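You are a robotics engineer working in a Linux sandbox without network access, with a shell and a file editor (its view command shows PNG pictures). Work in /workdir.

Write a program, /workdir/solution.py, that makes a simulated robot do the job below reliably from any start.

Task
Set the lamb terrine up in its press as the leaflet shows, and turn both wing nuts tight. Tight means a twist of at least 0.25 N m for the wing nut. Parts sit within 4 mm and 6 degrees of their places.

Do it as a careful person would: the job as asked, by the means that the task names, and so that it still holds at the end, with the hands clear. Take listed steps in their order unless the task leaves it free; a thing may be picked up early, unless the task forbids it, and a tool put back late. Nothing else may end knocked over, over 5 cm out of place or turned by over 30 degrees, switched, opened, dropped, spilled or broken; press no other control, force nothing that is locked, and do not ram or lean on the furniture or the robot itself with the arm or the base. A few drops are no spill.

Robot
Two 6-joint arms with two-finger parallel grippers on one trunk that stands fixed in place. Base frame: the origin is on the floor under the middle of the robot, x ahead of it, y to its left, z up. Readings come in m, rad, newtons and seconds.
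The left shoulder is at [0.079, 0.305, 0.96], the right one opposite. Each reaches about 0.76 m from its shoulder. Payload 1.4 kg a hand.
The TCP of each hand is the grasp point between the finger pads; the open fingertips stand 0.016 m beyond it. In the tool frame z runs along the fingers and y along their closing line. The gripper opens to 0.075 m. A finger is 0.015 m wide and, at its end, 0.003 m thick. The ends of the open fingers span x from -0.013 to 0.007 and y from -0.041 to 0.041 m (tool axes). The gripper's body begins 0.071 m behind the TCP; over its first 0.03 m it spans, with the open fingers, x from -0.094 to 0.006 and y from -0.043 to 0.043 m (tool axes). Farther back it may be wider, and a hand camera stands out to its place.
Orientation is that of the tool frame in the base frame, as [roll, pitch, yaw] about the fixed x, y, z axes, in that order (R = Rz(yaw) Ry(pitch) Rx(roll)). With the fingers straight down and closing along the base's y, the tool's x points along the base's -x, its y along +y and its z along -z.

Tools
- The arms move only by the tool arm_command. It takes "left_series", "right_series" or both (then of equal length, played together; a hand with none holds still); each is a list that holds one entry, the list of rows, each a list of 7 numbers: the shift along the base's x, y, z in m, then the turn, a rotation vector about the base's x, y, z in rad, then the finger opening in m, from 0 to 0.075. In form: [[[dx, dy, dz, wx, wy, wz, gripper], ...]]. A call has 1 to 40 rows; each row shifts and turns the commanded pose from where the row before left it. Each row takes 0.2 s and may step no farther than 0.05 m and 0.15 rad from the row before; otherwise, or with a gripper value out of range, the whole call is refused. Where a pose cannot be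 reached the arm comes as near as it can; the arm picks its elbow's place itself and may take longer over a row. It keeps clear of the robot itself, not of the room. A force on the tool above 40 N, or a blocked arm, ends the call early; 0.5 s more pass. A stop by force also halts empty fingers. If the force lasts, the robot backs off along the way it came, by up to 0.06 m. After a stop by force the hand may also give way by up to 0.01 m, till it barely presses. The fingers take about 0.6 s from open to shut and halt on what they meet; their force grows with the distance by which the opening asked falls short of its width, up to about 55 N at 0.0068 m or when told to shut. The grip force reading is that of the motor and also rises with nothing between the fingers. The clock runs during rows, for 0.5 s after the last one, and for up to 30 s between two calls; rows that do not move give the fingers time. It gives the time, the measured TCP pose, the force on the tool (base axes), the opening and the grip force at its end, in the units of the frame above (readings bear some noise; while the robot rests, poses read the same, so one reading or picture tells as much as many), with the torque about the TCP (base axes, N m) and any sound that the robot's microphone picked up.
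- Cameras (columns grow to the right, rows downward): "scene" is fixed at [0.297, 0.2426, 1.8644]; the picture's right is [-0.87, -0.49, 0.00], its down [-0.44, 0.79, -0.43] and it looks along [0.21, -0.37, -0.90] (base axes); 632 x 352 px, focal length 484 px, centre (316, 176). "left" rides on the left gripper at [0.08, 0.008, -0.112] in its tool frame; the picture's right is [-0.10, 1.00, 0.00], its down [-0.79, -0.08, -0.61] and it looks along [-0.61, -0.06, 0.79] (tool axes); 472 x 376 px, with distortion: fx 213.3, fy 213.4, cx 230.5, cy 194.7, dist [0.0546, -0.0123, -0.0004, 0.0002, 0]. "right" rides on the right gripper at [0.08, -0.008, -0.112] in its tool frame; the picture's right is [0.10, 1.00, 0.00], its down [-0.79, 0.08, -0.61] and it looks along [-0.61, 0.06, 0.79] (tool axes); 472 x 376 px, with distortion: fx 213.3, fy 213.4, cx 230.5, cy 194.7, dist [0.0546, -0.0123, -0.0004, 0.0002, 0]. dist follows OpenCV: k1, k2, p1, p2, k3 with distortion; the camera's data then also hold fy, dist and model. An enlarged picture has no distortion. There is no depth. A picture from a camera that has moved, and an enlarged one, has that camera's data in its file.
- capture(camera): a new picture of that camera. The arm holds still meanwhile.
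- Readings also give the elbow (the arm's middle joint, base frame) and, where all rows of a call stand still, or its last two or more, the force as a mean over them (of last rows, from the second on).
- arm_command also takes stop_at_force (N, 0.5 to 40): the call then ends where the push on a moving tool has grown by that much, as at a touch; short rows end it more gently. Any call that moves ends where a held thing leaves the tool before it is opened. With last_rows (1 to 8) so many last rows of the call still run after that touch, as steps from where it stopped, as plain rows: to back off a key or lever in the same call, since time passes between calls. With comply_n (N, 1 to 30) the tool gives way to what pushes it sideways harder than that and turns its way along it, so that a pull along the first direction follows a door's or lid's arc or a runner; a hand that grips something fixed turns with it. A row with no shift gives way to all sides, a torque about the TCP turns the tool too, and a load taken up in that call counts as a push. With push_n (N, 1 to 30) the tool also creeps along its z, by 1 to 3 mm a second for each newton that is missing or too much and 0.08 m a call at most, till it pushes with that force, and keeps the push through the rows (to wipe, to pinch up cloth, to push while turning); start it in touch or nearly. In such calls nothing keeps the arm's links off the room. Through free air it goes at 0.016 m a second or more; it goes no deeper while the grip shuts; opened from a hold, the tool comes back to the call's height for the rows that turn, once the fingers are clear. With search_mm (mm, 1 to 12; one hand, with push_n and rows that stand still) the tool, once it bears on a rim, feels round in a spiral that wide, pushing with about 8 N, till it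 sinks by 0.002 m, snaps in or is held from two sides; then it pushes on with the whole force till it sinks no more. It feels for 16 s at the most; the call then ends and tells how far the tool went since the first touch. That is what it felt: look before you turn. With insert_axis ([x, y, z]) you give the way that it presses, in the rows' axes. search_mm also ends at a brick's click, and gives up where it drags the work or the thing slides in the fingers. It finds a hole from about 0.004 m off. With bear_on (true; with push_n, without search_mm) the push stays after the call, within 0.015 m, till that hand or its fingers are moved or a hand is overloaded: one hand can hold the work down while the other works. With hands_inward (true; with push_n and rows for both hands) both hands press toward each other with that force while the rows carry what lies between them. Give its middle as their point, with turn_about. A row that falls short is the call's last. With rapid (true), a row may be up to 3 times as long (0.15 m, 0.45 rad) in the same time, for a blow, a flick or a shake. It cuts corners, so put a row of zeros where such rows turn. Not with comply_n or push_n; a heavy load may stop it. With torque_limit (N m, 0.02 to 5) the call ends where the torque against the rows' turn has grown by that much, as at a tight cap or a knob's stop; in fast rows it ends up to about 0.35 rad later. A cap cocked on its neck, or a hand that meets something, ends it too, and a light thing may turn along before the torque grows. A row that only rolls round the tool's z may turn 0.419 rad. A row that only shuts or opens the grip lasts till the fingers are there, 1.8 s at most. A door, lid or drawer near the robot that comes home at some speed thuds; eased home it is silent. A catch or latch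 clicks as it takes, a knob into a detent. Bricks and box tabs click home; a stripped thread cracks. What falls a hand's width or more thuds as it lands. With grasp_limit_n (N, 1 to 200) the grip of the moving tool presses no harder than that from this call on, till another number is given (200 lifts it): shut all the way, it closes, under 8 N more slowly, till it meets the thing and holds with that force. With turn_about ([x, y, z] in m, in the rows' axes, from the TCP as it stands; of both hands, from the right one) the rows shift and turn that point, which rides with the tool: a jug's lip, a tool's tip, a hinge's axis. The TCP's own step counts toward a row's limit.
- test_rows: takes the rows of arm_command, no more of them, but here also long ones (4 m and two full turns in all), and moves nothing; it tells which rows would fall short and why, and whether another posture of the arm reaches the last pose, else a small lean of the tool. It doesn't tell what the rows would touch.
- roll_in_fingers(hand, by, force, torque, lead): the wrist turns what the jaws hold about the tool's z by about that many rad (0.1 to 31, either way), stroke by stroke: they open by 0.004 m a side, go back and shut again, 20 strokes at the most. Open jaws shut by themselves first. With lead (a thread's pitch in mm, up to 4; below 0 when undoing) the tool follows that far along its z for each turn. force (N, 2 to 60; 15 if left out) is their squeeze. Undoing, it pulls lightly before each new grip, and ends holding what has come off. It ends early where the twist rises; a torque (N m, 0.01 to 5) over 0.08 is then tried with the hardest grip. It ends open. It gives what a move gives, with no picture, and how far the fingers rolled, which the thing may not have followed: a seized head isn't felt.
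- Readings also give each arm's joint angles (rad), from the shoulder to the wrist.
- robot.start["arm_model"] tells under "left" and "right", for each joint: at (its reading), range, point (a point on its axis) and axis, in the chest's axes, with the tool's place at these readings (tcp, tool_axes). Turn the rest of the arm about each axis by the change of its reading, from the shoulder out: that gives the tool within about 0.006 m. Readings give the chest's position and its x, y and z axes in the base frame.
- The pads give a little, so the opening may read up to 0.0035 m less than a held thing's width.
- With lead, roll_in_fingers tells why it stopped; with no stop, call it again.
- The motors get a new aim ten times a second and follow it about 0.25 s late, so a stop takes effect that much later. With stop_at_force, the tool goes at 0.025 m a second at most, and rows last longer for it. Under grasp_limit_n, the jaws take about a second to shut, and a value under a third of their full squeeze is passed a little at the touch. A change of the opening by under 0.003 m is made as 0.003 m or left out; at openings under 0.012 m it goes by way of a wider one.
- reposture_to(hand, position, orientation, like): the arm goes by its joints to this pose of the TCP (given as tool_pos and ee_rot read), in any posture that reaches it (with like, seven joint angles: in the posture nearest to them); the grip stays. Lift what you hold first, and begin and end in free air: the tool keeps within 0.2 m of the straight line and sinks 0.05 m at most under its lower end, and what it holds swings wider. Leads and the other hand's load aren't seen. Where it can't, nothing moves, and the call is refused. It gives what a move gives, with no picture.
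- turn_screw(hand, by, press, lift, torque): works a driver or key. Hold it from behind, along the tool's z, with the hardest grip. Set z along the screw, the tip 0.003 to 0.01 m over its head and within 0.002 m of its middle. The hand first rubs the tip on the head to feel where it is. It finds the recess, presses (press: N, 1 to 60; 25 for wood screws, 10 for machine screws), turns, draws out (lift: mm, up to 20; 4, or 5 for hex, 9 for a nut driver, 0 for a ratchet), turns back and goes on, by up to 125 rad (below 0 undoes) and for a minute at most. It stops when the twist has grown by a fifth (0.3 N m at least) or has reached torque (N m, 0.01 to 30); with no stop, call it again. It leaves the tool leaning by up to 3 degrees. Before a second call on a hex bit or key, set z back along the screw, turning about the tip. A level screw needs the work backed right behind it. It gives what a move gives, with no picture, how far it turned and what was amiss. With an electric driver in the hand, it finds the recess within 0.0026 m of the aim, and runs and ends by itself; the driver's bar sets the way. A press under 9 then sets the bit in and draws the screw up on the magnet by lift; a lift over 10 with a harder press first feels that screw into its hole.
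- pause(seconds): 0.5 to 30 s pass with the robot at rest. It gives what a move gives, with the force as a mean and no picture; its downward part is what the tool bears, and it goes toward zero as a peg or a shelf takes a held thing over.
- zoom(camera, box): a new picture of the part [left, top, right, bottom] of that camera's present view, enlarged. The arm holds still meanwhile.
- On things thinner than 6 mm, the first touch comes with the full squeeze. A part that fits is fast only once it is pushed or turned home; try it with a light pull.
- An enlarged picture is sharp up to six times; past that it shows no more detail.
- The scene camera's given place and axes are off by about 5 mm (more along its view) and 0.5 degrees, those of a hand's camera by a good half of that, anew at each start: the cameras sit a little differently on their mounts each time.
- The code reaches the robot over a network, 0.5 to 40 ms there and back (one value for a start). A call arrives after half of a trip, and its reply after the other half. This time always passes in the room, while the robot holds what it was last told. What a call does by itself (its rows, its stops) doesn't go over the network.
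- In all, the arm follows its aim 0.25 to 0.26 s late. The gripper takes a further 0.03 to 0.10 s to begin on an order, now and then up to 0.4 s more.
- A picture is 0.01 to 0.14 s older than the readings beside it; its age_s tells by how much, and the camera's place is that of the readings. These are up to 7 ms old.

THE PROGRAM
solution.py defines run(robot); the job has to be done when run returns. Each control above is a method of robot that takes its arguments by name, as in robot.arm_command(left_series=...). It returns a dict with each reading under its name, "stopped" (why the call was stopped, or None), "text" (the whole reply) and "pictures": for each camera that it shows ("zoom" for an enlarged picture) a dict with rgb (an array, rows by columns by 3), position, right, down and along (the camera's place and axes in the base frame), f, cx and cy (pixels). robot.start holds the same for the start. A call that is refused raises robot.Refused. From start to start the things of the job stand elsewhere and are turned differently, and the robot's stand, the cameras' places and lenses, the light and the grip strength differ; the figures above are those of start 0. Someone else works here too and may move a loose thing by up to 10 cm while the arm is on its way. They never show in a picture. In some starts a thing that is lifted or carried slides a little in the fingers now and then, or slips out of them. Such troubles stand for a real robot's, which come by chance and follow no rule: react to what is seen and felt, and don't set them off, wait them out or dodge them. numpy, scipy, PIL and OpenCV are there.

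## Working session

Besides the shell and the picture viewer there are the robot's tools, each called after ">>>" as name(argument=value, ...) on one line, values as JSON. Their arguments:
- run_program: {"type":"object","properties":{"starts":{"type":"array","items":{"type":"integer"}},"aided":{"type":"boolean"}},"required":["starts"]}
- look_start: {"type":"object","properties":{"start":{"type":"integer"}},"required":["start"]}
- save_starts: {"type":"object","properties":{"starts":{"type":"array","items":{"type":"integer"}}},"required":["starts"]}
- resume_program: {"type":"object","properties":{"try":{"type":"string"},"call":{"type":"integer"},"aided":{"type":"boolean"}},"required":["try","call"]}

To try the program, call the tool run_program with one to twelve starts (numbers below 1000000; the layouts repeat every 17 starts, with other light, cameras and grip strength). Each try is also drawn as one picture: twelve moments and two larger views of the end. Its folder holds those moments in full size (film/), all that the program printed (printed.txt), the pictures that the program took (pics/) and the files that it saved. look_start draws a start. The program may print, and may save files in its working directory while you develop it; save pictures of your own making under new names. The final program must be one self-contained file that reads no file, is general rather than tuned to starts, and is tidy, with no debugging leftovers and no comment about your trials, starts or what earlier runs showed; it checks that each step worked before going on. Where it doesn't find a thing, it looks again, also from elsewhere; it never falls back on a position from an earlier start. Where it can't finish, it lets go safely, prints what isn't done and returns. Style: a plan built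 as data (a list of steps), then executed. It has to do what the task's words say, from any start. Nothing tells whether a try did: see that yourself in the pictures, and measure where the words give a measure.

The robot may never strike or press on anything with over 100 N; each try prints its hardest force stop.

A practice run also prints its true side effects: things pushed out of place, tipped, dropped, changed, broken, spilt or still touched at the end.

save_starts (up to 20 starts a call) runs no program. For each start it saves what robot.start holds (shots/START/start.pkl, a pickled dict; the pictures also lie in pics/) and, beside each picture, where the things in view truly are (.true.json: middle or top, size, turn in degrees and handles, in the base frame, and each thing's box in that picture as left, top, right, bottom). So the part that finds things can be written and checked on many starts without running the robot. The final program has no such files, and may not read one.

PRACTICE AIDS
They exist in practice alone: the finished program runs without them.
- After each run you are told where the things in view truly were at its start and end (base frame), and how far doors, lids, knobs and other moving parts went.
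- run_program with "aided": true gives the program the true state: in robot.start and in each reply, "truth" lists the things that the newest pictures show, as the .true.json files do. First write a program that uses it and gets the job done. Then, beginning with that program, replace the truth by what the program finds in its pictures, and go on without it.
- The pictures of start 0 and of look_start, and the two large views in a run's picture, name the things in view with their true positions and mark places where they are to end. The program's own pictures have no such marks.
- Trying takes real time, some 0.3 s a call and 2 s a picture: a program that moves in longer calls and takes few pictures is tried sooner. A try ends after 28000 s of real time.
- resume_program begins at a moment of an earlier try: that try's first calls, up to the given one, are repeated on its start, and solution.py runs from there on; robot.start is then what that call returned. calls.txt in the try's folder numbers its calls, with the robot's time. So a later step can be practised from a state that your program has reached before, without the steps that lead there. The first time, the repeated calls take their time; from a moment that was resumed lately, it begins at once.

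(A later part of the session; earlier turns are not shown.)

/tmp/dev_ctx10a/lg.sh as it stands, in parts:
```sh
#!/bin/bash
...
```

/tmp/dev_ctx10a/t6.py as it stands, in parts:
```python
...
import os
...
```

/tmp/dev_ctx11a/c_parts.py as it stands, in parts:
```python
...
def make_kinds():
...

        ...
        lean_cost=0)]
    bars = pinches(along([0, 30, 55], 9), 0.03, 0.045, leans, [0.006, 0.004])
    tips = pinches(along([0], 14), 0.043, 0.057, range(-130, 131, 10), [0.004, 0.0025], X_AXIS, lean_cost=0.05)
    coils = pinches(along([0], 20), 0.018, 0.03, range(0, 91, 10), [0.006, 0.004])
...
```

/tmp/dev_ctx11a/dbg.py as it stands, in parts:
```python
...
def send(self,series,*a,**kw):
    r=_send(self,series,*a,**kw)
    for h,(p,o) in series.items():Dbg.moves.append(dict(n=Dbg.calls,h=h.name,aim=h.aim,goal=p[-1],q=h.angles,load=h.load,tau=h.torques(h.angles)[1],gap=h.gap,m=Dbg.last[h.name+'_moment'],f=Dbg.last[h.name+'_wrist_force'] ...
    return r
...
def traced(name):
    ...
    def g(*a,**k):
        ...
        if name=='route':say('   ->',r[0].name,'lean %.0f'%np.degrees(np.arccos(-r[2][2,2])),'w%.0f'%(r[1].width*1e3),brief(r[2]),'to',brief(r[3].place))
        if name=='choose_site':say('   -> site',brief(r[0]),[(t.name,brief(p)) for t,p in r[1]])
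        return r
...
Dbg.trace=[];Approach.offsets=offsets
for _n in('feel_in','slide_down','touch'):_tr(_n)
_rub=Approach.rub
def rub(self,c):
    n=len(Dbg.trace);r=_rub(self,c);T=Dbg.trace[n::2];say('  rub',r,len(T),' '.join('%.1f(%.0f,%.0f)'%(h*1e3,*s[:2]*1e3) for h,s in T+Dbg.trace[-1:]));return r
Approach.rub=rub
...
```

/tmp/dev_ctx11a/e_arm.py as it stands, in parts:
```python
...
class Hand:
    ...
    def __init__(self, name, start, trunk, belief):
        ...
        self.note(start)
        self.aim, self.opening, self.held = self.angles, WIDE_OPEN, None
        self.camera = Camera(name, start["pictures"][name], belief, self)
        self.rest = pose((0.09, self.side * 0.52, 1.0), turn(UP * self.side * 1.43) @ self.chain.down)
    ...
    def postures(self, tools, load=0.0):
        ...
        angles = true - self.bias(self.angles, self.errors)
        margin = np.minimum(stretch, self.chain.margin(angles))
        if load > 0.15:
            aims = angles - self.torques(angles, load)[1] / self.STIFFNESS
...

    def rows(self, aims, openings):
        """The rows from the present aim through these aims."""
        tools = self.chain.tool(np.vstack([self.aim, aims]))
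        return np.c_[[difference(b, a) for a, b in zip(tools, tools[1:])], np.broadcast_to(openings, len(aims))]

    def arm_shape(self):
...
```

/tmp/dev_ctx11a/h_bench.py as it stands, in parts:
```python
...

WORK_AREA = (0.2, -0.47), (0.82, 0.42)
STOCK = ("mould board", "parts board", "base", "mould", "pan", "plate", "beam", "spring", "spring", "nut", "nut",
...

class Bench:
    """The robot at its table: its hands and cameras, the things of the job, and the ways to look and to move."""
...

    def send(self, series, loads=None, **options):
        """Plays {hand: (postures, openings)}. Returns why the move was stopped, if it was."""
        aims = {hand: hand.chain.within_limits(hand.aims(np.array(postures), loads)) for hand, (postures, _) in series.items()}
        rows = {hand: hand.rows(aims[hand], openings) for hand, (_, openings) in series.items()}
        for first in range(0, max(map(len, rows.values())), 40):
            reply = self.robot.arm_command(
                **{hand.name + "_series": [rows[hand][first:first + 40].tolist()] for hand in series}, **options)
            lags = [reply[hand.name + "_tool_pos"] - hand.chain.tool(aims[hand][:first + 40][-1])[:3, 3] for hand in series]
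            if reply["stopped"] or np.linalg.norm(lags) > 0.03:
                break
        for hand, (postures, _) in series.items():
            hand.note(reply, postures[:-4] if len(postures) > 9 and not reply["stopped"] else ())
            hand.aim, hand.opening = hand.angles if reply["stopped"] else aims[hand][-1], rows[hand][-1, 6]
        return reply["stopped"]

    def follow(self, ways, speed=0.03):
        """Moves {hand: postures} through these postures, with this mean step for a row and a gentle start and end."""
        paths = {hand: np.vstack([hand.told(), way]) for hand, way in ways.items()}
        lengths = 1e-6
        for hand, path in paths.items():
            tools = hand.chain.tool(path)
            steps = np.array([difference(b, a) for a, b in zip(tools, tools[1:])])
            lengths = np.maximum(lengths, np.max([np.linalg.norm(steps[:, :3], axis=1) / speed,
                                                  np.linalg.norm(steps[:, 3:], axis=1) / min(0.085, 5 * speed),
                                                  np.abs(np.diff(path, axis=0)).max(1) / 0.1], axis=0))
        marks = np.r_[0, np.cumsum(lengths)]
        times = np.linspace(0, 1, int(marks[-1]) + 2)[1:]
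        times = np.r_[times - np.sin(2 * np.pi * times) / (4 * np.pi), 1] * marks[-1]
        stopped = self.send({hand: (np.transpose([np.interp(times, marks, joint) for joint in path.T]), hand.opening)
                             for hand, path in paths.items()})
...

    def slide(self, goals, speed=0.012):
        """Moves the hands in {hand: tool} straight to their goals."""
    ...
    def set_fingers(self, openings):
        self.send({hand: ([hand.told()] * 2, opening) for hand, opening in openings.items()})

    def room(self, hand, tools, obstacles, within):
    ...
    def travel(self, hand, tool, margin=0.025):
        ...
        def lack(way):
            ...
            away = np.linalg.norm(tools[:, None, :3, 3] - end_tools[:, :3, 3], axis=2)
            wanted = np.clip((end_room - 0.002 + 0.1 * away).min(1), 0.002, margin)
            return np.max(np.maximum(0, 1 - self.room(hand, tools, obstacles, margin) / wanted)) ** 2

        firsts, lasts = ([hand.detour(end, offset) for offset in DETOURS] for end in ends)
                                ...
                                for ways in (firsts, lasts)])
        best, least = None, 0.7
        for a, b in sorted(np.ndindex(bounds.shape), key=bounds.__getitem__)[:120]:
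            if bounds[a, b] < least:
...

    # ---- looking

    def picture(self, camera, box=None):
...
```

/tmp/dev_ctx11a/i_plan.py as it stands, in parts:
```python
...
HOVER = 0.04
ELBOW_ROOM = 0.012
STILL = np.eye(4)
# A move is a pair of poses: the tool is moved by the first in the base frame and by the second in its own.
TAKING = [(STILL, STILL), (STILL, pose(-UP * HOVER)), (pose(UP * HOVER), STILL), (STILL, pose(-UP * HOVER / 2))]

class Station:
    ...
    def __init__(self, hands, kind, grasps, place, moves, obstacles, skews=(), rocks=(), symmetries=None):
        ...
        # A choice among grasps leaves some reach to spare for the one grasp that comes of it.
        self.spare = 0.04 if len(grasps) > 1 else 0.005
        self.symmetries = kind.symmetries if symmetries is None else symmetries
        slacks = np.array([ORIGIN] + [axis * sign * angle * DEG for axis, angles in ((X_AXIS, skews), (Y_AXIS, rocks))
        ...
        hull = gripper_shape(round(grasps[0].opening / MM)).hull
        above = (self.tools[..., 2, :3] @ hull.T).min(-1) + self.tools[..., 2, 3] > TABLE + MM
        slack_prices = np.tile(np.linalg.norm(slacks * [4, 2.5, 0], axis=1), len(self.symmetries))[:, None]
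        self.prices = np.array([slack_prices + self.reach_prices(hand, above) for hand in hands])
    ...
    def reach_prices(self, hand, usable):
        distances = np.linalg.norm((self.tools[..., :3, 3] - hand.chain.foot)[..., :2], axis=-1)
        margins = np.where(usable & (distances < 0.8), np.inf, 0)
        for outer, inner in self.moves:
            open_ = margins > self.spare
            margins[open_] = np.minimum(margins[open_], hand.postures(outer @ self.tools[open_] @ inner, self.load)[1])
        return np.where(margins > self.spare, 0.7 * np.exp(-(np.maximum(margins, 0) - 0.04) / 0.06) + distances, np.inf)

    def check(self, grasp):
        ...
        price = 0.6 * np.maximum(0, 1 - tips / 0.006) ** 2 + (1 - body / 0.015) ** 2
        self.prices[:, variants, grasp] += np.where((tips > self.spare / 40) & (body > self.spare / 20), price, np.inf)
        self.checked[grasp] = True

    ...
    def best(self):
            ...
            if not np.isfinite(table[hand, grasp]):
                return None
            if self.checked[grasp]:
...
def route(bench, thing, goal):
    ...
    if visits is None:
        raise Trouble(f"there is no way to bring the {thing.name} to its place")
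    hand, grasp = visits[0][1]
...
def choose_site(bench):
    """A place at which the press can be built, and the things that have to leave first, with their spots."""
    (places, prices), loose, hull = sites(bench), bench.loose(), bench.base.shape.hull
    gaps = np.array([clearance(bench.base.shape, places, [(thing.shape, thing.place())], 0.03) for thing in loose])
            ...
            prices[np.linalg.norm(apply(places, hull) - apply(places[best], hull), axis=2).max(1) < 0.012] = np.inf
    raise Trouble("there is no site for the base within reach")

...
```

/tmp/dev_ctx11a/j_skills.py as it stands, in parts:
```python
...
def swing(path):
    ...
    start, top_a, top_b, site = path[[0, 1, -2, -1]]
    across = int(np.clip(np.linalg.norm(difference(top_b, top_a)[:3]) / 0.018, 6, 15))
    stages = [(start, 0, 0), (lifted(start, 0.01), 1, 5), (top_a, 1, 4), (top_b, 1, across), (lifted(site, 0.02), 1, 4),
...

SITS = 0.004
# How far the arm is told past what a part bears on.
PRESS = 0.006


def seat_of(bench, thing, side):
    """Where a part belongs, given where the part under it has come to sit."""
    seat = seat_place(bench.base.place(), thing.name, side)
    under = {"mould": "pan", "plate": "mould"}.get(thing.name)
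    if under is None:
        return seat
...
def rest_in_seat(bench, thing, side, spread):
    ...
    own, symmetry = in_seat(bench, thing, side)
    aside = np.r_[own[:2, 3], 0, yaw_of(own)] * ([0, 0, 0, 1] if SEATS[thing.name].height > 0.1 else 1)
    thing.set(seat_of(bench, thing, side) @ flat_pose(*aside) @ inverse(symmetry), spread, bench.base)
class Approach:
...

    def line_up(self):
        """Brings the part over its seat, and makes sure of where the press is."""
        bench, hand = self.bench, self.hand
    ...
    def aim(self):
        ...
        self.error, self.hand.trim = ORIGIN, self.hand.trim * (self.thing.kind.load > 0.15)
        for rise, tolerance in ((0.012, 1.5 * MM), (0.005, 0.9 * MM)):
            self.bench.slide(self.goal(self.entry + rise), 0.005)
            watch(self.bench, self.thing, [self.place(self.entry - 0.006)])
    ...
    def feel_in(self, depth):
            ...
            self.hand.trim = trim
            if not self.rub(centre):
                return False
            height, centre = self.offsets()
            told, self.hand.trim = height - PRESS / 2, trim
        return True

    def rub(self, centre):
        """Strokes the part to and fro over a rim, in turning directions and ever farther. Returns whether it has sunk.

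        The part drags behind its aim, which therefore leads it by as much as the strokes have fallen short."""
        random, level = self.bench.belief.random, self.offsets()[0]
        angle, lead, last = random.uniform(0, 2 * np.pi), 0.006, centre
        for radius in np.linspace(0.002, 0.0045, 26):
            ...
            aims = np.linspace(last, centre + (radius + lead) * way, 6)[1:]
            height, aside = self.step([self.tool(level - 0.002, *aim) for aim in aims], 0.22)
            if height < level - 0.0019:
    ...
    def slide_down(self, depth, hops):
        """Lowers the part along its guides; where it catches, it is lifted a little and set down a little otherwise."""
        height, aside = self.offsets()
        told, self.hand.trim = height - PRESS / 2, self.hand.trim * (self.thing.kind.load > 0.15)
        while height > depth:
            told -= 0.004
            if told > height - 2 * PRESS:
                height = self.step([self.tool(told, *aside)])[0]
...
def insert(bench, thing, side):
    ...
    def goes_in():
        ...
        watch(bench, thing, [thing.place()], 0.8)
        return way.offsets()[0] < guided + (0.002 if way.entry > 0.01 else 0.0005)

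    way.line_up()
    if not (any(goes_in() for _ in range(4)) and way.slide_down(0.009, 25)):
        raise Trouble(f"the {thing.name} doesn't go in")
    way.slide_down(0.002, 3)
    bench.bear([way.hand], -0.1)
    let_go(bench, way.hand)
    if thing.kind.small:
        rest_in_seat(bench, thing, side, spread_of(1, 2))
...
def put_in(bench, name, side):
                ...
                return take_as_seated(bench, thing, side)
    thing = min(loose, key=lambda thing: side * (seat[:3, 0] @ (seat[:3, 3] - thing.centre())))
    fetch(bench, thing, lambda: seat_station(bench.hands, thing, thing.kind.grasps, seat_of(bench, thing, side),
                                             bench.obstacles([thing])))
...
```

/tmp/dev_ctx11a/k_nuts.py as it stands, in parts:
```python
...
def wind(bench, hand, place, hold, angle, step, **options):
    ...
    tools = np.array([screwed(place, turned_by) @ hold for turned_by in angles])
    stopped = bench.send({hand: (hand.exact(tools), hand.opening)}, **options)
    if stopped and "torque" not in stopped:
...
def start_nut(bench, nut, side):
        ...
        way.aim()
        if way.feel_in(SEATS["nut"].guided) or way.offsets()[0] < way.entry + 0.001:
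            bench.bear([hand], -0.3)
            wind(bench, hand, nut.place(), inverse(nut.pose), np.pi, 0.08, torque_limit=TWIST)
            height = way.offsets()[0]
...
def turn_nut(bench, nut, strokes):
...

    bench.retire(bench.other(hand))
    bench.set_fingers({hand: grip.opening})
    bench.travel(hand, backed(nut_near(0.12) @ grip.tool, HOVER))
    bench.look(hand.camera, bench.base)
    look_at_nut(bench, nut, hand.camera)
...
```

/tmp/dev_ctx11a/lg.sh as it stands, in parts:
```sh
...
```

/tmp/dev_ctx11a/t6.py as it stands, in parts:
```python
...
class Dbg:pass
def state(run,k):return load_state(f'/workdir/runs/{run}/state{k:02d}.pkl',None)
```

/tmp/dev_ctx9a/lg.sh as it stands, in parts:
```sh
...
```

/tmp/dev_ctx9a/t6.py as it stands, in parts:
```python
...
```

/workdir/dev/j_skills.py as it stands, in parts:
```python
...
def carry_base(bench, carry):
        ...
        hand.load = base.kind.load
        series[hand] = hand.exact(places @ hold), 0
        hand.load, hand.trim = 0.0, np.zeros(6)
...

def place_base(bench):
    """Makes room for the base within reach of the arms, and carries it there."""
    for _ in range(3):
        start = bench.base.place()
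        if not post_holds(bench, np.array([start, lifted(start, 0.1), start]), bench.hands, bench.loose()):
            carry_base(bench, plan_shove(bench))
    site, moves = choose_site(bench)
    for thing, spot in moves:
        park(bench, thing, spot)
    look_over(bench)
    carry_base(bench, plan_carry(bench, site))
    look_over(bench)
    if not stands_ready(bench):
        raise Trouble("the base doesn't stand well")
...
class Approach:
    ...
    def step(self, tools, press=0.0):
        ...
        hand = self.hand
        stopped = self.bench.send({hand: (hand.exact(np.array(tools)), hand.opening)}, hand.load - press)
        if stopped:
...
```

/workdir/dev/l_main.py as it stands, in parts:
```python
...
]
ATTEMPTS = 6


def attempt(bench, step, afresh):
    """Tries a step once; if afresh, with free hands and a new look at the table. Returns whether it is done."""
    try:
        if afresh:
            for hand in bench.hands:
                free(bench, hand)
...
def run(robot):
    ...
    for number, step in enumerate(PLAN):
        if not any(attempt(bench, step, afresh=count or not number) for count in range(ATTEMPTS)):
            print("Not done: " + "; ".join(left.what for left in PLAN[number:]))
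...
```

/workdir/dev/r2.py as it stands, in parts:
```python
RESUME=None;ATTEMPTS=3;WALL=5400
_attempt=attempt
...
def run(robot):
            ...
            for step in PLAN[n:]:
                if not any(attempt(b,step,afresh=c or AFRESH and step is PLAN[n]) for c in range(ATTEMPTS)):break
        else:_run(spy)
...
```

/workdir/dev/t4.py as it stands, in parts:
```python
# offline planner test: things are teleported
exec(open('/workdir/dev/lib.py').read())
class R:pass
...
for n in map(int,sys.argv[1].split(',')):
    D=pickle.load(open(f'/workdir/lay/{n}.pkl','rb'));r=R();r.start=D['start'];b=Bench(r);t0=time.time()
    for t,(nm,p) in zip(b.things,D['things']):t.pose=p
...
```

```bash
cd /workdir/dev; cat sub.py; cat > /tmp/ed1.py <<'E'
exec(open('/workdir/dev/sub.py').read())
# soft limits
sub('i_plan.py','''ELBOW_ROOM = 0.012
''','''ELBOW_ROOM = 0.012
# The price of going into the margins that are otherwise kept, which only a daring hand does.
STRAIN = 6.0
''',
'''        above = (self.tools[..., 2, :3] @ hull.T).min(-1) + self.tools[..., 2, 3] > TABLE + MM
''','''        above = (self.tools[..., 2, :3] @ hull.T).min(-1) + self.tools[..., 2, 3] > TABLE + MM - 2 * MM * self.daring
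''',
'''        self.spare = 0.04 if len(grasps) > 1 else 0.005
''','''        self.spare, self.daring = 0.04 if len(grasps) > 1 else 0.005, hands[0].daring
''',
'''        margins = np.where(usable & (distances < 0.8), np.inf, 0)
        for outer, inner in self.moves:
            open_ = margins > self.spare
''','''        margins, least = np.where(usable & (distances < 0.8), np.inf, -1), self.spare - 0.035 * self.daring
        for outer, inner in self.moves:
            open_ = margins > least
''',
'''        return np.where(margins > self.spare, 0.7 * np.exp(-(np.maximum(margins, 0) - 0.04) / 0.06) + distances, np.inf)
''','''        prices = 0.7 * np.exp((0.04 - np.maximum(margins, least)) / 0.06) + distances + STRAIN * (margins < self.spare)
        return np.where(margins > least, prices, np.inf)
''',
'''        self.prices[:, variants, grasp] += np.where((tips > self.spare / 40) & (body > self.spare / 20), price, np.inf)
''','''        lack = np.maximum((self.spare / 40 - tips) / 0.0015, (self.spare / 20 - body) / 0.0035)
        self.prices[:, variants, grasp] += np.where(lack < self.daring, price + (STRAIN + lack) * (lack > 0), np.inf)
''',
'''        raise Trouble(f"there is no way to bring the {thing.name} to its place")''','''        raise Impasse(f"there is no way to bring the {thing.name} to its place")''',
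'''with their spots."""
    (places, prices)''','''with their spots; or None."""
    (places, prices)''',
'''    raise Trouble("there is no site for the base within reach")''','''    return None''')
sub('e_arm.py','''        margin = np.minimum(stretch, self.chain.margin(angles))
''','''        margin = np.where(stretch > 0.005, np.minimum(stretch, self.chain.margin(angles)), -1.0)
''',
'''        self.aim, self.opening, self.held = self.angles, WIDE_OPEN, None
''','''        self.aim, self.opening, self.held, self.daring = self.angles, WIDE_OPEN, None, False
''',
'''    def rows(self, aims, openings):
        """The rows from the present aim through these aims."""
        tools = self.chain.tool(np.vstack([self.aim, aims]))
        return np.c_[[difference(b, a) for a, b in zip(tools, tools[1:])], np.broadcast_to(openings, len(aims))]
''','''    def steps(self, postures):
        """The tool's shifts and turns from each of these postures to the next."""
        tools = self.chain.tool(postures)
        return np.array([difference(b, a) for a, b in zip(tools, tools[1:])])
''')
cut('h_bench.py','''    def send(self''','''    def slide(self''','''    def send(self, series, loads=None, **options):
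        """Plays {hand: postures}, a row for each unless the step is too long. Returns why it was stopped, if it was."""
        paths = {hand: np.vstack([hand.aim, hand.chain.within_limits(hand.aims(np.array(postures), loads))])
                 for hand, postures in series.items()}
        marks = np.r_[0, np.cumsum(np.ceil(row_counts(paths, 0.046, 0.14, np.inf)))]
        aims = {hand: resampled(path, marks, np.arange(marks[-1] + 1)) for hand, path in paths.items()}
        rows = {hand: np.c_[hand.steps(path), np.full(len(path) - 1, hand.opening)] for hand, path in aims.items()}
        for first in range(0, int(marks[-1]), 40):
            reply = self.robot.arm_command(
                **{hand.name + "_series": [rows[hand][first:first + 40].tolist()] for hand in series}, **options)
            lags = [reply[hand.name + "_tool_pos"] - hand.chain.tool(aims[hand][:first + 41][-1])[:3, 3] for hand in series]
            if reply["stopped"] or np.linalg.norm(lags) > 0.03:
                break
        for hand, postures in series.items():
            hand.note(reply, postures[:-4] if len(postures) > 9 and not reply["stopped"] else ())
            hand.aim = hand.angles if reply["stopped"] else aims[hand][-1]
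        return reply["stopped"]

    def follow(self, ways, speed=0.03):
        """Moves {hand: postures} through these postures, with this mean step for a row and a gentle start and end."""
        paths = {hand: np.vstack([hand.told(), way]) for hand, way in ways.items()}
        marks = np.r_[0, np.cumsum(row_counts(paths, speed, min(0.085, 5 * speed), 0.1))]
        times = np.linspace(0, 1, int(marks[-1]) + 2)[1:]
        times = np.r_[times - np.sin(2 * np.pi * times) / (4 * np.pi), 1] * marks[-1]
        stopped = self.send({hand: resampled(path, marks, times) for hand, path in paths.items()})
        if stopped:
            raise Trouble(f"a move was stopped: {stopped}")

''')
sub('h_bench.py','''WORK_AREA = (''','''class Impasse(Trouble):
    """No way has been found to do a step."""


WORK_AREA = (''',
'''class Bench:''','''def row_counts(paths, shift, angle, joint_angle):
    """How many rows each step of {hand: postures} takes, if no tool and no joint is to go farther than this in one."""
    return np.max([count for hand, path in paths.items() for count in (
        *np.linalg.norm(hand.steps(path).reshape(-1, 2, 3), axis=2).T / [[shift], [angle]],
        np.abs(np.diff(path, axis=0)).max(1) / joint_angle)], axis=0) + 1e-6


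def resampled(path, marks, times):
    return np.transpose([np.interp(times, marks, joint) for joint in path.T])


class Bench:''',
'''        self.send({hand: ([hand.told()] * 2, opening) for hand, opening in openings.items()})
''','''        for hand, opening in openings.items():
            hand.opening = opening
        self.send({hand: [hand.told()] * 2 for hand in openings})
''')
sub('j_skills.py','''series[hand] = hand.exact(places @ hold), 0''','''series[hand] = hand.exact(places @ hold)''',
'''self.bench.send({hand: (hand.exact(np.array(tools)), hand.opening)}, hand.load - press)''','''self.bench.send({hand: hand.exact(np.array(tools))}, hand.load - press)''')
sub('k_nuts.py','''bench.send({hand: (hand.exact(tools), hand.opening)}, **options)''','''bench.send({hand: hand.exact(tools)}, **options)''')
sub('dbg.py','for h,(p,o) in series.items()','for h,p in series.items()',"if name=='choose_site':","if name=='choose_site' and r:")
E
python /tmp/ed1.py; grep -n "send(" [a-m]_*.py; grep -n "raise Trouble" [a-m]_*.py | cut -c1-150
```

```text
def sub(f,*pairs):
    f='/workdir/dev/'+f;s=open(f).read()
    for a,b in zip(pairs[::2],pairs[1::2]):
        assert s.count(a)==1,(f,a,s.count(a));s=s.replace(a,b)
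    open(f,'w').write(s)
def cut(f,a,b,new):
    f='/workdir/dev/'+f;s=open(f).read();i=s.index(a);j=s.index(b,i+1) if b else len(s);open(f,'w').write(s[:i]+new+s[j:])
h_bench.py:91:    def send(self, series, loads=None, **options):
h_bench.py:115:        stopped = self.send({hand: resampled(path, marks, times) for hand, path in paths.items()})
h_bench.py:148:        self.send({hand: [hand.told()] * 2 for hand in openings})
j_skills.py:305:    bench.send(series, shares[:, None] * base.kind.load)
j_skills.py:447:        stopped = self.bench.send({hand: hand.exact(np.array(tools))}, hand.load - press)
k_nuts.py:29:    stopped = bench.send({hand: hand.exact(tools)}, **options)
h_bench.py:117:            raise Trouble(f"a move was stopped: {stopped}")
h_bench.py:183:            raise Trouble("there is no clear way for the hand")
h_bench.py:190:        raise Trouble("the arm doesn't get to where it is sent")
h_bench.py:351:            raise Trouble("not found: " + ", ".join(missing))
j_skills.py:21:        raise Trouble("no camera can be brought near")
j_skills.py:60:        raise Trouble(f"the {thing.name} isn't where it was")
j_skills.py:97:        raise Trouble(f"the {thing.name} has left the fingers")
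j_skills.py:109:    raise Trouble(f"the {thing.name} doesn't show in the fingers")
j_skills.py:125:            raise Trouble(f"the {thing.name} isn't where it was")
j_skills.py:131:        raise Trouble(f"no grasp on the {thing.name} stays free")
j_skills.py:150:        raise Trouble(f"the fingers missed the {thing.name}")
j_skills.py:190:        raise Trouble(f"the {thing.name} can't be put down as it is held")
j_skills.py:207:        raise Trouble(f"the {thing.name} didn't stay where it was put")
j_skills.py:219:    raise Trouble(f"the {thing.name} can't be got into the right grasp")
j_skills.py:233:        raise Trouble(f"there is no room for the {thing.name}")
j_skills.py:279:        raise Trouble("the way for the base isn't clear")
j_skills.py:289:            raise Trouble("the base isn't where it was")
j_skills.py:296:        raise Trouble("the fingers missed a post")
j_skills.py:313:        raise Trouble("the base isn't where it was put")
j_skills.py:337:        raise Trouble("the base doesn't stand well")
j_skills.py:386:            raise Trouble(f"the {thing.name} can't be put in as it is held")
j_skills.py:419:                raise Trouble("the base isn't where it was")
j_skills.py:449:            raise Trouble(f"the {self.thing.name} is stuck: {stopped}")
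j_skills.py:524:        raise Trouble(f"the {thing.name} doesn't go in")
j_skills.py:531:        raise Trouble(f"the {thing.name} doesn't sit in its place")
k_nuts.py:31:        raise Trouble(f"a turn was stopped: {stopped}")
k_nuts.py:48:    raise Trouble("the nut doesn't show on its post")
k_nuts.py:70:    raise Trouble("the thread doesn't take the nut")
k_nuts.py:78:        raise Trouble("no hand can turn the nut")
k_nuts.py:110:            raise Trouble("the fingers missed the nut's wings")
```

```bash
cd /workdir/dev; export OMP_NUM_THREADS=1 OPENBLAS_NUM_THREADS=1; cat > /tmp/ed2.py <<'E'
exec(open('/workdir/dev/sub.py').read())
sub('h_bench.py','''class Impasse(Trouble):
    """No way has been found to do a step."""


''','','0.046, 0.14, np.inf','0.047, 0.145, np.inf')
sub('i_plan.py','raise Impasse(','raise Trouble(')
sub('j_skills.py','/ 0.018, 6, 15))','/ 0.018, 6, 14))')
sub('t6.py',"def state(run,k):return load_state(f'/workdir/runs/{run}/state{k:02d}.pkl',None)","""def state(run,k):
    r=load_state(f'/workdir/runs/{run}/state{k:02d}.pkl',None)
    for h in r[0].hands:h.daring=False
    return r""")
E
python /tmp/ed2.py
cat > t8.py <<'E'
exec(open('/workdir/dev/t6.py').read())
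b=state('026_start44',1)[0]
for h in b.hands:print(h.name,h.place()[:3,3],np.degrees(h.angles).round(),np.linalg.norm(difference(h.rest,h.read)[:3]))
def follow(self,ways,speed=0):
    for h,w in ways.items():h.set_reading(h.chain.tool(w[-1]));h.aim=h.aims(h.angles);print('  moved',h.name,h.place()[:3,3])
Bench.follow=follow;Bench.set_fingers=lambda s,o:None
_t=Bench.travel
def travel(s,h,T,*a):
    print('travel',h.name,T[:3,3],np.degrees(h.exact(T)).round(),'room',s.room(h,np.array([h.place(),T]),s.obstacles(),.03));return _t(s,h,T,*a)
Bench.travel=travel
for n in b.named('nut'):
  b=state('026_start44',1)[0];print(n.centre())
  try:visit(b,n.centre(),[])
  except Trouble as e:print(e)
E
python t8.py
```

```text
left [0.089 0.52  1.001] [ 82.  -1.  11. -10.   1.  -1.] 0.0023999999999999577
right [ 0.592 -0.202  0.793] [ 11.  51. -15. -67.  -5.  -9.] 0.6286547303568152
[ 0.365 -0.033  0.739]
travel right [ 0.369 -0.042  0.805] [ 33.  36.   8. -45.   2. -93.] room [-0.001  0.029]
there is no clear way for the hand
[ 0.372 -0.163  0.748]
travel right [ 0.374 -0.172  0.814] [ 14.  24.  25. -50.   1. -89.] room [-0.001  0.03 ]
there is no clear way for the hand
```

```bash
cd /workdir/dev; export OMP_NUM_THREADS=1 OPENBLAS_NUM_THREADS=1; cat > /tmp/ed3.py <<'E'
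exec(open('/workdir/dev/sub.py').read())
sub('h_bench.py','''            wanted = np.clip((end_room - 0.002 + 0.1 * away).min(1), 0.002, margin)
            return np.max(np.maximum(0, 1 - self.room(hand, tools, obstacles, margin) / wanted)) ** 2
''','''            wanted = np.minimum((end_room - 0.002 + 0.1 * away).min(1), margin)
            return np.max(np.maximum(0, wanted - self.room(hand, tools, obstacles, margin)) / np.maximum(wanted, 0.002)) ** 2
''',
'''        best, least = None, 0.7
''','''        best, least = None, 1.0 if hand.daring else 0.7
''',
'''    # ---- looking
''','''    def bring(self, hand, tool, opening):
        """Brings an empty hand to a pose with this opening, and the other one out of its way."""
        self.retire(self.other(hand))
        if opening < hand.opening:
            self.set_fingers({hand: opening})
        self.travel(hand, tool)
        if opening > hand.opening:
            self.set_fingers({hand: opening})

    # ---- looking
''')
sub('j_skills.py','''    bench.retire(bench.other(hand))
    bench.set_fingers({hand: WIDE_OPEN})
    bench.travel(hand, station.choice(*best)[0])
''','''    bench.bring(hand, station.choice(*best)[0], WIDE_OPEN)
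''',
'''        bench.retire(bench.other(hand))
        bench.set_fingers({hand: grasp.opening})
        bench.travel(hand, backed(tool, HOVER))
''','''        bench.bring(hand, backed(tool, HOVER), grasp.opening)
''')
cut('j_skills.py','''def place_base(''','''    for thing, spot in moves:''','''def place_base(bench):
    """Makes room for the base within reach of the arms, and carries it there."""
    plan = choose_site(bench)
    while plan is None and abs(bench.base.centre()[1]) > 0.04:
        before = abs(bench.base.centre()[1])
        carry_base(bench, plan_shove(bench))
        if abs(bench.base.centre()[1]) > before - 0.015:
            raise Trouble("the base doesn't follow the hand")
        plan = choose_site(bench)
    if plan is None:
        raise Trouble("there is no site for the base within reach")
    site, moves = plan
''')
sub('k_nuts.py','''    bench.retire(bench.other(hand))
    bench.set_fingers({hand: grip.opening})
    bench.travel(hand, backed(nut_near(0.12) @ grip.tool, HOVER))
''','''    bench.bring(hand, backed(nut_near(0.12) @ grip.tool, HOVER), grip.opening)
''')
sub('c_parts.py','''leans, [0.006, 0.004])
    tips''','''leans, [0.006, 0.004, 0.0015])
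    tips''')
sub('l_main.py','''ATTEMPTS = 6''','''ATTEMPTS = 8''',
'''def attempt(bench, step, afresh):
    """Tries a step once; if afresh, with free hands and a new look at the table. Returns whether it is done."""
    try:
        if afresh:
''','''def attempt(bench, step, failures):
    """Tries a step once. Returns whether it is done.

    After a failure the hands are freed and the table is looked over; after two, the hands keep narrower margins."""
    for hand in bench.hands:
        hand.daring = failures > 1
    try:
        if failures or step is PLAN[0]:
''','''attempt(bench, step, afresh=count or not number) for count in range(ATTEMPTS)''','''attempt(bench, step, failures) for failures in range(ATTEMPTS)''')
sub('r2.py','afresh=c or AFRESH and step is PLAN[n])','c+(AFRESH and step is PLAN[n]))','ATTEMPTS=3','ATTEMPTS=5')
E
python /tmp/ed3.py; python t8.py; cat b_shape.py | sed -n '100,161p'
```

```text
left [0.089 0.52  1.001] [ 82.  -1.  11. -10.   1.  -1.] 0.0023999999999999577
right [ 0.592 -0.202  0.793] [ 11.  51. -15. -67.  -5.  -9.] 0.6286547303568152
[ 0.365 -0.033  0.739]
travel right [ 0.369 -0.042  0.805] [ 33.  36.   8. -45.   2. -93.] room [-0.001  0.029]
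  moved right [ 0.369 -0.042  0.805]
[ 0.372 -0.163  0.748]
travel right [ 0.374 -0.172  0.814] [ 14.  24.  25. -50.   1. -89.] room [-0.001  0.03 ]
  moved right [ 0.374 -0.172  0.814]
        across = unit(np.cross(self.tangent, ray))
        bisector = unit(self.face_a + self.face_b)
        outward = across * np.sign(np.sum(across * bisector, 1) + 1e-9)[:, None]
        a, b = (np.sum(face * ray, 1) > 0 for face in (self.face_a, self.face_b))
        outline = (a != b) | (self.kind == LIMB)
        offset = np.where((self.kind == LIMB)[:, None], across, np.where(outline[:, None], outward, bisector))
        shown = np.select([self.kind == CREASE, self.kind == OUTLINE, self.kind == INNER], [a | b, a != b, a & b], True)
        shown &= np.abs(np.sum(unit(ray) * self.tangent, 1)) < 0.97
        points, index = self.point + offset * self.radius[:, None], np.flatnonzero(shown)
        index = index[~self.covers(points[index], eye, -0.4 * (MM + self.radius * (self.kind != LIMB))[index])]
        return index, points[index], outline[index]

    def covers(self, points, eye, grow):
        """Which of the points this shape hides from the eye."""
        hidden = np.zeros(len(points), bool)
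        ray = eye - points
        for _, planes in self.solids:
            start = points @ planes[:, :3].T + planes[:, 3] - np.reshape(grow, (-1, 1))
            slope = ray @ planes[:, :3].T
            crossing = -start / np.where(np.abs(slope) < 1e-12, 1e-12, slope)
            enter = np.where(slope < 0, crossing, 0).max(1)
            leave = np.where(slope >= 0, crossing, 1).min(1)
            hidden |= np.maximum(enter, 0) < np.minimum(leave, 1)
        return hidden

    def distance(self, points, within):
        """A lower bound of each point's distance from the shape, up to a limit; below zero inside it."""
        out = np.full(points.shape[:-1], within)
        near = ((points > self.low - within) & (points < self.high + within)).all(-1)
        if near.any():
            points = points[near]
            out[near] = np.min([(points @ planes[:, :3].T + planes[:, 3]).max(-1) for _, planes in self.solids], axis=0)
        return np.minimum(out, within)

    def top(self, place, points):
        """The height of the placed shape's top over each of the points; zero beside it."""
        out = np.zeros(len(points))
        for corners, planes in self.solids:
            corners = apply(place, corners)
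            near = np.flatnonzero(((points[:, :2] > corners.min(0)[:2]) & (points[:, :2] < corners.max(0)[:2])).all(1))
            normals = planes[:, :3] @ place[:3, :3].T
            slope = np.where(np.abs(normals[:, 2]) < 1e-9, 1e-9, normals[:, 2])
            crossing = -((points[near] * [1, 1, 0] - place[:3, 3]) @ normals.T + planes[:, 3]) / slope
            upper, lower = crossing[:, slope > 0].min(1), crossing[:, slope < 0].max(1)
            out[near] = np.maximum(out[near], np.where(upper > lower, upper, 0))
        return out


def clearance(shape, places, others, within=0.02):
    """For each place of a shape, its distance from the nearest of the other placed shapes, up to a limit."""
    out = np.full(len(places), within)
    for other, other_place in others:
        relative = inverse(other_place) @ places
        hull = apply(relative, shape.hull)
        near = np.flatnonzero(((hull.max(1) > other.low - within) & (hull.min(1) < other.high + within)).all(1))
        if len(near):
            gap = other.distance(apply(relative[near], shape.skin), within).min(1)
            gap = np.minimum(gap, shape.distance(apply(inverse(relative[near]), other.skin), within).min(1))
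            out[near] = np.minimum(out[near], gap)
    return out
```

```bash
cd /workdir/dev; export OMP_NUM_THREADS=1 OPENBLAS_NUM_THREADS=1; cat > /tmp/ed4.py <<'E'
exec(open('/workdir/dev/sub.py').read())
sub('j_skills.py','''PRESS = 0.006
''','''PRESS = 0.006
# A part that is this far to one side has gone down beside its guides.
ASTRAY = 0.008
''',
'''    def line_up(self):
''','''    def is_in(self, depth):
        """Whether the part is below this height and not beside its guides."""
        height, aside = self.offsets()
        return height < depth and np.linalg.norm(aside[:2]) < ASTRAY

    def line_up(self):
''',
'''        for rise, tolerance in ((0.012, 1.5 * MM), (0.005, 0.9 * MM)):
''','''        height, aside = self.offsets()
        if height < self.entry + 0.005:
            self.bench.slide(self.goal(self.entry + 0.01, *aside), 0.005)
        for rise, tolerance in ((0.012, 1.5 * MM), (0.005, 0.9 * MM)):
''',
'''            if not self.rub(centre):
                return False
            height, centre = self.offsets()
            told, self.hand.trim = height - PRESS / 2, trim
        return True

    def rub(self, centre):
        """Strokes the part to and fro over a rim, in turning directions and ever farther. Returns whether it has sunk.

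        The part drags behind its aim, which therefore leads it by as much as the strokes have fallen short."""
        random, level = self.bench.belief.random, self.offsets()[0]
        angle,''','''            level = self.step([self.tool(height - 0.002, *centre)] * 3, RUBBING)[0]
            if level > depth and not self.rub(level, centre) or not self.is_in(np.inf):
                return
            height, centre = self.offsets()
            told, self.hand.trim = height - PRESS / 2, trim

    def rub(self, level, centre):
        """Strokes the part to and fro over a rim, in turning directions and ever farther. Returns whether it has sunk.

        The part drags behind its aim, which therefore leads it by as much as the strokes have fallen short."""
        random = self.bench.belief.random
        angle,''',
'''for aim in aims], 0.22)''','''for aim in aims], RUBBING)''',
'''# How far the arm is told past what a part bears on.
PRESS = 0.006
''','''# How far the arm is told past what a part bears on, and with what weight (kg) it presses a part that it rubs.
PRESS, RUBBING = 0.006, 0.22
''',
'''        return way.offsets()[0] < guided + (0.002 if way.entry > 0.01 else 0.0005)
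''','''        return way.is_in(guided + (0.002 if way.entry > 0.01 else 0.0005))
''',
'''and way.slide_down(0.009, 25)):''','''and way.slide_down(0.009, 25) and way.is_in(0.01)):''',
'''    thing = min(loose, key=lambda thing: side * (seat[:3, 0] @ (seat[:3, 3] - thing.centre())))
''','''    thing = min(loose, key=lambda thing: (not can_take(bench, thing), side * seat[:3, 0] @ -thing.centre()))
''')
sub('k_nuts.py','''        if way.feel_in(SEATS["nut"].guided) or way.offsets()[0] < way.entry + 0.001:
''','''        way.feel_in(SEATS["nut"].guided)
        if way.is_in(way.entry + 0.001):
''')
sub('dbg.py','''def rub(self,c):
    n=len(Dbg.trace);r=_rub(self,c);T=Dbg.trace[n::2];say('  rub',r,len(T),''','''def rub(self,l,c):
    n=len(Dbg.trace);r=_rub(self,l,c);T=Dbg.trace[n::2];say('  rub',r,len(T),'%.1f(from %.1f)'%(l*1e3,Dbg.trace[max(n-2,0)][0]*1e3),''')
E
python /tmp/ed4.py
cat > t10.py <<'E'
# Monte Carlo of the planner: things are teleported, with arm errors, landing errors and someone who moves things
exec(open('/workdir/dev/lib.py').read())
import traceback
class R:pass
def lean(T):return np.degrees(np.arccos(-T[2,2]))
def trial(seed):
    rng=np.random.default_rng(seed);n=seed%17;log=[]
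    D=pickle.load(open(f'/workdir/lay/{n}.pkl','rb'));r=R();r.start=D['start'];b=Bench(r)
    off=nudged(np.eye(4),rng.normal(size=6)*spread_of((6,5,0),(0,0,.7)),np.array([.4,0,0]))
    for t,(nm,p) in zip(b.things,D['things']):t.pose=off@p
    for h in b.hands:h.set_reading(h.rest);h.errors[:6]=rng.normal(size=6)*np.array([25,20,15,40,28,28])*1e-3
    b.hands[0].trunk.error=rng.normal(size=6)*spread_of((6,6,3),(.7,.7,1))
    for t in b.things[7:]:
        if not can_take(b,t):t.pose=lowered(t.shape,t.pose,b.floors())
    victim=[b.things[rng.integers(3,11)] if rng.random()<MOVE else None,rng.integers(2)]
    def someone(t):
        if t is not victim[0]:return
        if victim[1] and not t.seat and not b.placed:victim[1]=0;return
        victim[0]=None
        z=ground(b.floors(),t.centre()[None])[0]
        for _ in range(60):
            a=rng.uniform(0,7);d=rng.uniform(.03,.1);p=nudged(t.pose,np.array([d*np.cos(a),d*np.sin(a),0,0,0,rng.normal()*.25]),t.centre())
            feet=apply(p,t.shape.middle+(t.shape.hull-t.shape.middle)*.8)
            if np.abs(ground(b.floors(),feet)-z).max()<.002 and clearance(t.shape,p[None],b.solids([t,*b.boards])+[(FITTINGS,b.boards[1].pose)]+b.surroundings())[0]>.008 and reach(b,p[:3,3])<.7 and feet[:,0].min()>b.boards[0].centre()[0]-.14:
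                t.pose=p;log.append('moved %s r%.2f'%(t.name,reach(b,t.centre())));return
    def fetch_(t,goal):
        someone(t)
        for _ in range(5):
            g=goal();h,gr,T,st=route(b,t,g)
            if st.daring and st.table().min()>STRAIN:log.append('strain')
            if st is g:return
            t.pose=nudged(st.place,rng.normal(size=6)*spread_of((2,2,0),(0,0,3)))
        raise Trouble('regrasps '+t.name)
    def place():
        for k in range(4):
            plan=choose_site(b)
            if plan or abs(b.base.centre()[1])<.04:break
            s=plan_shove(b)
            if s is None:raise Trouble('no shove')
            b.base.pose=nudged(s[0][-1],rng.normal(size=6)*spread_of((5,10,0),(0,0,4)));log.append('shove')
        if not plan:raise Trouble('no site')
        site,moves=plan
        for t,p in moves:
            fetch_(t,lambda:station_at(b,t,p,b.obstacles([t]),True));t.pose=nudged(p,rng.normal(size=6)*spread_of((1.5,1.5,0),(0,0,1.5)))
        c=plan_carry(b,site)
        if not c or clearance(b.base.shape,c[0][-1:],b.solids([b.base,*b.boards]))[0]<.003:raise Trouble('base way')
        for _ in range(30):
            p=nudged(c[0][-1],rng.normal(size=6)*spread_of((7,5,0),(0,0,1.5))+[-.002,0,0,0,0,0])
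            if clearance(b.base.shape,p[None],b.solids([b.base,*b.boards]))[0]>0:break
        b.base.pose=stance(b,p)
        if not stands_ready(b):raise Trouble('stand')
        b.placed=True
    def put(name,side):
        seat=seat_place(b.base.pose,name,side)
        t=min([t for t in b.named(name) if not t.seat],key=lambda t:(not can_take(b,t),side*seat[:3,0]@-t.centre()))
        fetch_(t,lambda:seat_station(b.hands,t,t.kind.grasps,seat,b.obstacles([t])));t.pose=seat;t.seat=(side,)
    def turn_(nut):
        if not seat_station(b.hands,nut,WING_GRIPS,nut.pose,b.obstacles([nut])).best():raise Trouble('turn')
    b.placed=False
    steps=[place]+[functools.partial(put,t.name,s) for t,s in turns(b)]+[functools.partial(turn_,t) for t in b.named('nut')]
    for k,st in enumerate(steps):
        for f in range(5 if k==0 else 2):
            for h in b.hands:h.daring=f>(k==0)
            try:
                if k==0 and f and stands_ready(b):b.placed=True;break
                st();break
            except Trouble as e:log.append('%d:%s'%(k,str(e).replace('there is no way to bring the','no way').replace(' to its place','')))
        else:
            pickle.dump(([(t.pose,t.seat) for t in b.things],[h.errors for h in b.hands],b.hands[0].trunk.error,k),open('/tmp/mc/%d.pkl'%seed,'wb'));return 'FAIL',log
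        if k==0:
            for h in b.hands:h.errors[:6]+=rng.normal(size=6)*.003
    return 'ok',log
def failed(seed):
    D=pickle.load(open(f'/workdir/lay/{seed%17}.pkl','rb'));r=R();r.start=D['start'];b=Bench(r);P,E,T,k=pickle.load(open('/tmp/mc/%d.pkl'%seed,'rb'))
    for t,(p,s) in zip(b.things,P):t.pose,t.seat=p,s
    for h,e in zip(b.hands,E):h.set_reading(h.rest);h.errors=e;h.daring=True
    b.hands[0].trunk.error=T;return b
MOVE=.6
if len(sys.argv)>1:
    os.makedirs('/tmp/mc',exist_ok=True)
    for seed in eval(sys.argv[1]):
        t0=time.time()
        try:res=trial(seed)
        except Exception:res='CRASH',[traceback.format_exc()[-600:]]
        print(seed,'L%d'%(seed%17),res[0],'; '.join(res[1]),'%.0fs'%(time.time()-t0),flush=True)
E
nohup python t10.py "range(0,102,2)" > /tmp/mcA.txt 2>&1 &
nohup python t10.py "range(1,102,2)" > /tmp/mcB.txt 2>&1 &
sleep 500; cat /tmp/mcA.txt /tmp/mcB.txt
```

```text
0 L0 ok  44s
2 L2 ok moved nut r0.48 25s
4 L4 ok  20s
6 L6 ok moved beam r0.56 35s
8 L8 ok  36s
10 L10 ok moved spring r0.39 25s
12 L12 ok moved nut r0.33 26s
14 L14 ok shove 25s
16 L16 ok  60s
18 L1 ok  19s
20 L3 ok  16s
22 L5 ok  26s
24 L7 ok  31s
26 L9 ok  46s
28 L11 ok moved plate r0.68 42s
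1 L1 ok  22s
3 L3 ok  19s
5 L5 ok  24s
7 L7 ok  36s
9 L9 ok  45s
11 L11 ok moved nut r0.47 35s
13 L13 ok moved nut r0.35 20s
15 L15 ok moved nut r0.41 22s
17 L0 ok  36s
19 L2 ok  33s
21 L4 ok moved nut r0.34 16s
23 L6 ok  29s
25 L8 ok  29s
27 L10 ok  25s
29 L12 ok  28s
31 L14 ok  29s
```

```bash
cd /workdir/dev; export OMP_NUM_THREADS=1 OPENBLAS_NUM_THREADS=1
cat > t8.py <<'E'
exec(open('/workdir/dev/t6.py').read())
import glob,re,json
for s in (16,35,37,38,39,40,44,48,49):
    L=open(f'/workdir/runs/026_start{s}/log.txt').read()
    ks=re.findall(r'STATE (\d+) call \d+\n.*STEP (.*) \S+\n',L)
    T=dict(eval(re.search(r'DONE (\[.*\])',L)[1]));out=f'{s}:'
    for name,key,nxt in (('pan','ip pan','set the mould'),('mould',' mould','lay the pressing'),('plate',' plate','lay the beam')):
        k=int([a for a,w in ks if w.startswith(nxt)][0]);b=state(f'026_start{s}',k)[0];t=b.named(name)[0]
        e=(t.centre()-b.base.centre())[:2]*1e3
        out+='  %s est %.1f %.1f true %s'%(name,*e,(np.array(T[key])-T['s base'])[:2] if key in T and 's base' in T else '?')
    print(out)
E
python t8.py; ./lg.sh ../runs/026_start16 2>/dev/null | sed -n '/STEP set the mould/,/STEP lay the beam/p' | grep -A14 "insert" | cut -c1-260; python - <<'E'
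import json;d=json.load(open('/workdir/shots/0/pics/000_scene.true.json')) if __import__('os').path.exists('/workdir/shots/0/pics/000_scene.true.json') else None;print(str(d)[:900])
E
```

```text
16:  pan est -0.4 -0.4 true [ 0 -1]  mould est -1.0 -2.6 true [-1 -3]  plate est -1.8 -5.3 true [-2 -4]
35:  pan est -1.5 0.1 true [-1  1]  mould est -1.5 0.2 true [-2  1]  plate est -2.1 -0.4 true [-2  0]
37:  pan est -0.3 0.7 true [0 0]  mould est -1.0 3.0 true [-1  2]  plate est -2.1 2.8 true [-2  2]
38:  pan est -0.2 0.2 true [0 0]  mould est -0.4 -2.2 true [ 0 -1]  plate est -0.3 -3.2 true [ 0 -1]
39:  pan est -0.9 0.2 true [-1  1]  mould est -1.4 0.4 true [-1  1]  plate est -2.5 0.2 true [-2  0]
40:  pan est 1.2 0.8 true [2 0]  mould est 1.1 1.1 true [2 0]  plate est -0.1 -0.2 true [0 1]
44:  pan est -1.1 -0.1 true [-2  0]  mould est -1.8 -0.1 true [-2  0]  plate est -1.7 0.2 true [-2  1]
48:  pan est 1.5 0.8 true [ 2 -1]  mould est -1.2 0.1 true [-1 -1]  plate est -2.4 0.4 true [-3 -1]
49:  pan est 2.1 1.9 true [2 0]  mould est 1.8 0.9 true [-1  1]  plate est -0.8 -1.0 true [-3  0]
311 insert mould 0
312   settle 2.4 -0.9 -0.5 a0.3 > 0x > 2.4 -0.9 -0.5 a0.3
313   see 77 left f221 z2.7 *base 0.72(6 1 -0|0/0)
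314   see 78 left f297 z2.4 *mould 0.83(6 -0 1|0/0)
316   see 79 left f865 z0.5 *mould 0.90(5 -0 1|0/0)
317   see 80 left f576 z1.2 *mould 0.91(5 0 1|0/0)
319   settle 2.7 -1.0 2.2 a0.5 > 2x > 0.2 1.2 0.5 a0.2
321   see 81 left f887 z0.3 *mould 0.91(5 0 2|0/0)
322   see 82 left f576 z0.6 *mould 0.90(5 0 2|0/0)
326   settle 2.6 0.3 3.9 a0.2 > 4x > 0.5 0.3 -2.1 a0.3
340   rub True 8 4.9(-0,-1) 4.8(-3,-2) 4.8(3,-2) 4.8(-2,-2) 4.4(1,1) 5.6(2,-1) 4.8(2,-0) 4.3(5,0) 1.1(-3,2)
340   feel_in True 30 6.9(0,-0) 5.7(0,-1) 5.5(-1,-1) 5.1(-0,-1) 4.9(-0,-1) 4.8(-3,-2) 4.8(-2,-2) 4.4(1,1) 4.8(2,-0) 4.3(5,0) 1.1(-3,2)
341   see 83 left f954 z0.4 *mould 0.90(5 0 1|1/1)
342   see 84 left f560 z1.8 *mould 0.91(6 1 1|1/1)
342   slide_down True 1 1.5(-2,1)
--
368 insert plate 0
369   settle -0.2 0.3 4.3 a0.3 > 0x > -0.2 0.3 4.3 a0.3
370   see 92 left f242 z2.0 *base 0.55(6 2 -0|0/0)
371   see 93 left f399 z1.7 *plate 0.77(5 0 1|0/0)
373   see 94 left f477 z2.0 *plate 0.85(5 0 1|0/0)
374   see 95 left f1183 z1.3 *plate 0.80(5 0 1|0/0)
375   settle 1.5 1.7 3.2 a0.4 > 1x > 0.1 0.2 0.5 a0.3
377   see 96 left f514 z1.7 *plate 0.88(5 1 0|0/0)
378   see 97 left f1276 z1.8 *plate 0.80(5 1 0|0/0)
378   settle 0.5 0.3 0.5 a0.4 > 0x > 0.5 0.3 0.5 a0.4
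387   feel_in True 19 19.6(0,-0) 19.1(-0,-0) 19.1(-0,-0) 18.5(-0,0) 18.5(-0,0) 16.3(-0,1) 16.3(-0,1) 14.2(-0,0) 14.2(-0,0) 12.8(1,-1) 12.8(1,-1) 11.4(0,0) 11.4(0,0) 10.9(
388   see 98 left f565 z2.5 *plate 0.83(5 0 1|1/0)
389   see 99 left f1278 z1.0
390   see 100 left f339 z2.8 *plate 0.77(5 2 3|2/0)
391   see 101 left f571 z2.2 *plate 0.79(5 1 3|1/0)
{'time_s': 0.0, 'things': [{'name': 'press base', 'centre': [0.739, -0.085, 0.816], 'size': [0.26, 0.125, 0.172], 'yaw': -97.0, 'tilt': 0, 'foot_top_z': [0.73, 0.902], 'box': [176, 124, 281, 241]}, {'name': 'drip pan', 'centre': [0.57, 0.065, 0.748], 'size': [0.175, 0.089, 0.016], 'yaw': -90.0, 'tilt': 0, 'foot_top_z': [0.74, 0.756], 'box': [218, 230, 288, 311]}, {'name': 'terrine mould', 'centre': [0.474, 0.037, 0.77], 'size': [0.15, 0.058, 0.06], 'yaw': 93.0, 'tilt': 0, 'foot_top_z': [0.74, 0.8], 'box': [268, 240, 320, 314]}, {'name': 'pressing plate', 'centre': [0.515, -0.077, 0.758], 'size': [0.142, 0.05, 0.036], 'yaw': 0.0, 'tilt': 0, 'foot_top_z': [0.74, 0.776], 'box': [275, 209, 335, 253]}, {'name': 'press beam', 'centre': [0.583, -0.275, 0.748], 'size': [0.25, 0.03, 0.016], 'yaw': -90.0, 'tilt': 0, 'foot_top_z': [0.74, 0.756], 'box': [291, 116, 348, 197]}, {'name': 'press spring'
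```

```bash
cd /workdir/dev; export OMP_NUM_THREADS=1 OPENBLAS_NUM_THREADS=1; cat > /tmp/ed5.py <<'E'
exec(open('/workdir/dev/sub.py').read())
sub('j_skills.py','''        return True


def insert(''','''        return True

    def draw_in(self):
        """Draws a part that has play in its guides toward the middle of the base."""
        middle = np.r_[np.clip(apply(inverse(self.seat()), self.bench.base.place()[:3, 3])[:2], -MM, MM), 0]
        for _ in range(8):
            if np.linalg.norm((self.offsets()[1] - middle)[:2]) < 0.7 * MM:
                break
            self.steer(middle, 0.7)
            self.step([self.tool(-0.002, *middle)] * 2)


def insert(''',
'''    way.slide_down(0.002, 3)
''','''    way.slide_down(0.002, 3)
    if thing.name in STACKED:
        way.draw_in()
''',
'''    under = {"mould": "pan", "plate": "mould"}.get(thing.name)
''','''    under = STACKED.get(thing.name)
''',
'''([0, 0, 0, 1] if SEATS[thing.name].height > 0.1 else 1)''','''(1 if thing.name in STACKED else [0, 0, 0, 1])''',
'''SITS = 0.004
''','''SITS = 0.004
# The parts that have play in their guides, each with the part that guides it.
STACKED = {"pan": None, "mould": "pan", "plate": "mould"}
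''')
sub('dbg.py',"for _n in('feel_in','slide_down','touch')","for _n in('feel_in','slide_down','touch','draw_in')")
E
python /tmp/ed5.py; sleep 420; cat /tmp/mcA.txt /tmp/mcB.txt | sort -n | awk '$1>31' | grep -v -E "ok  [0-9]+s|ok moved [a-z]+ r0.[0-9]+ [0-9]+s"; cat /tmp/mcA.txt /tmp/mcB.txt | wc -l
```

```text
57 L6 ok 3:no way plate; moved spring r0.44 36s
67
```

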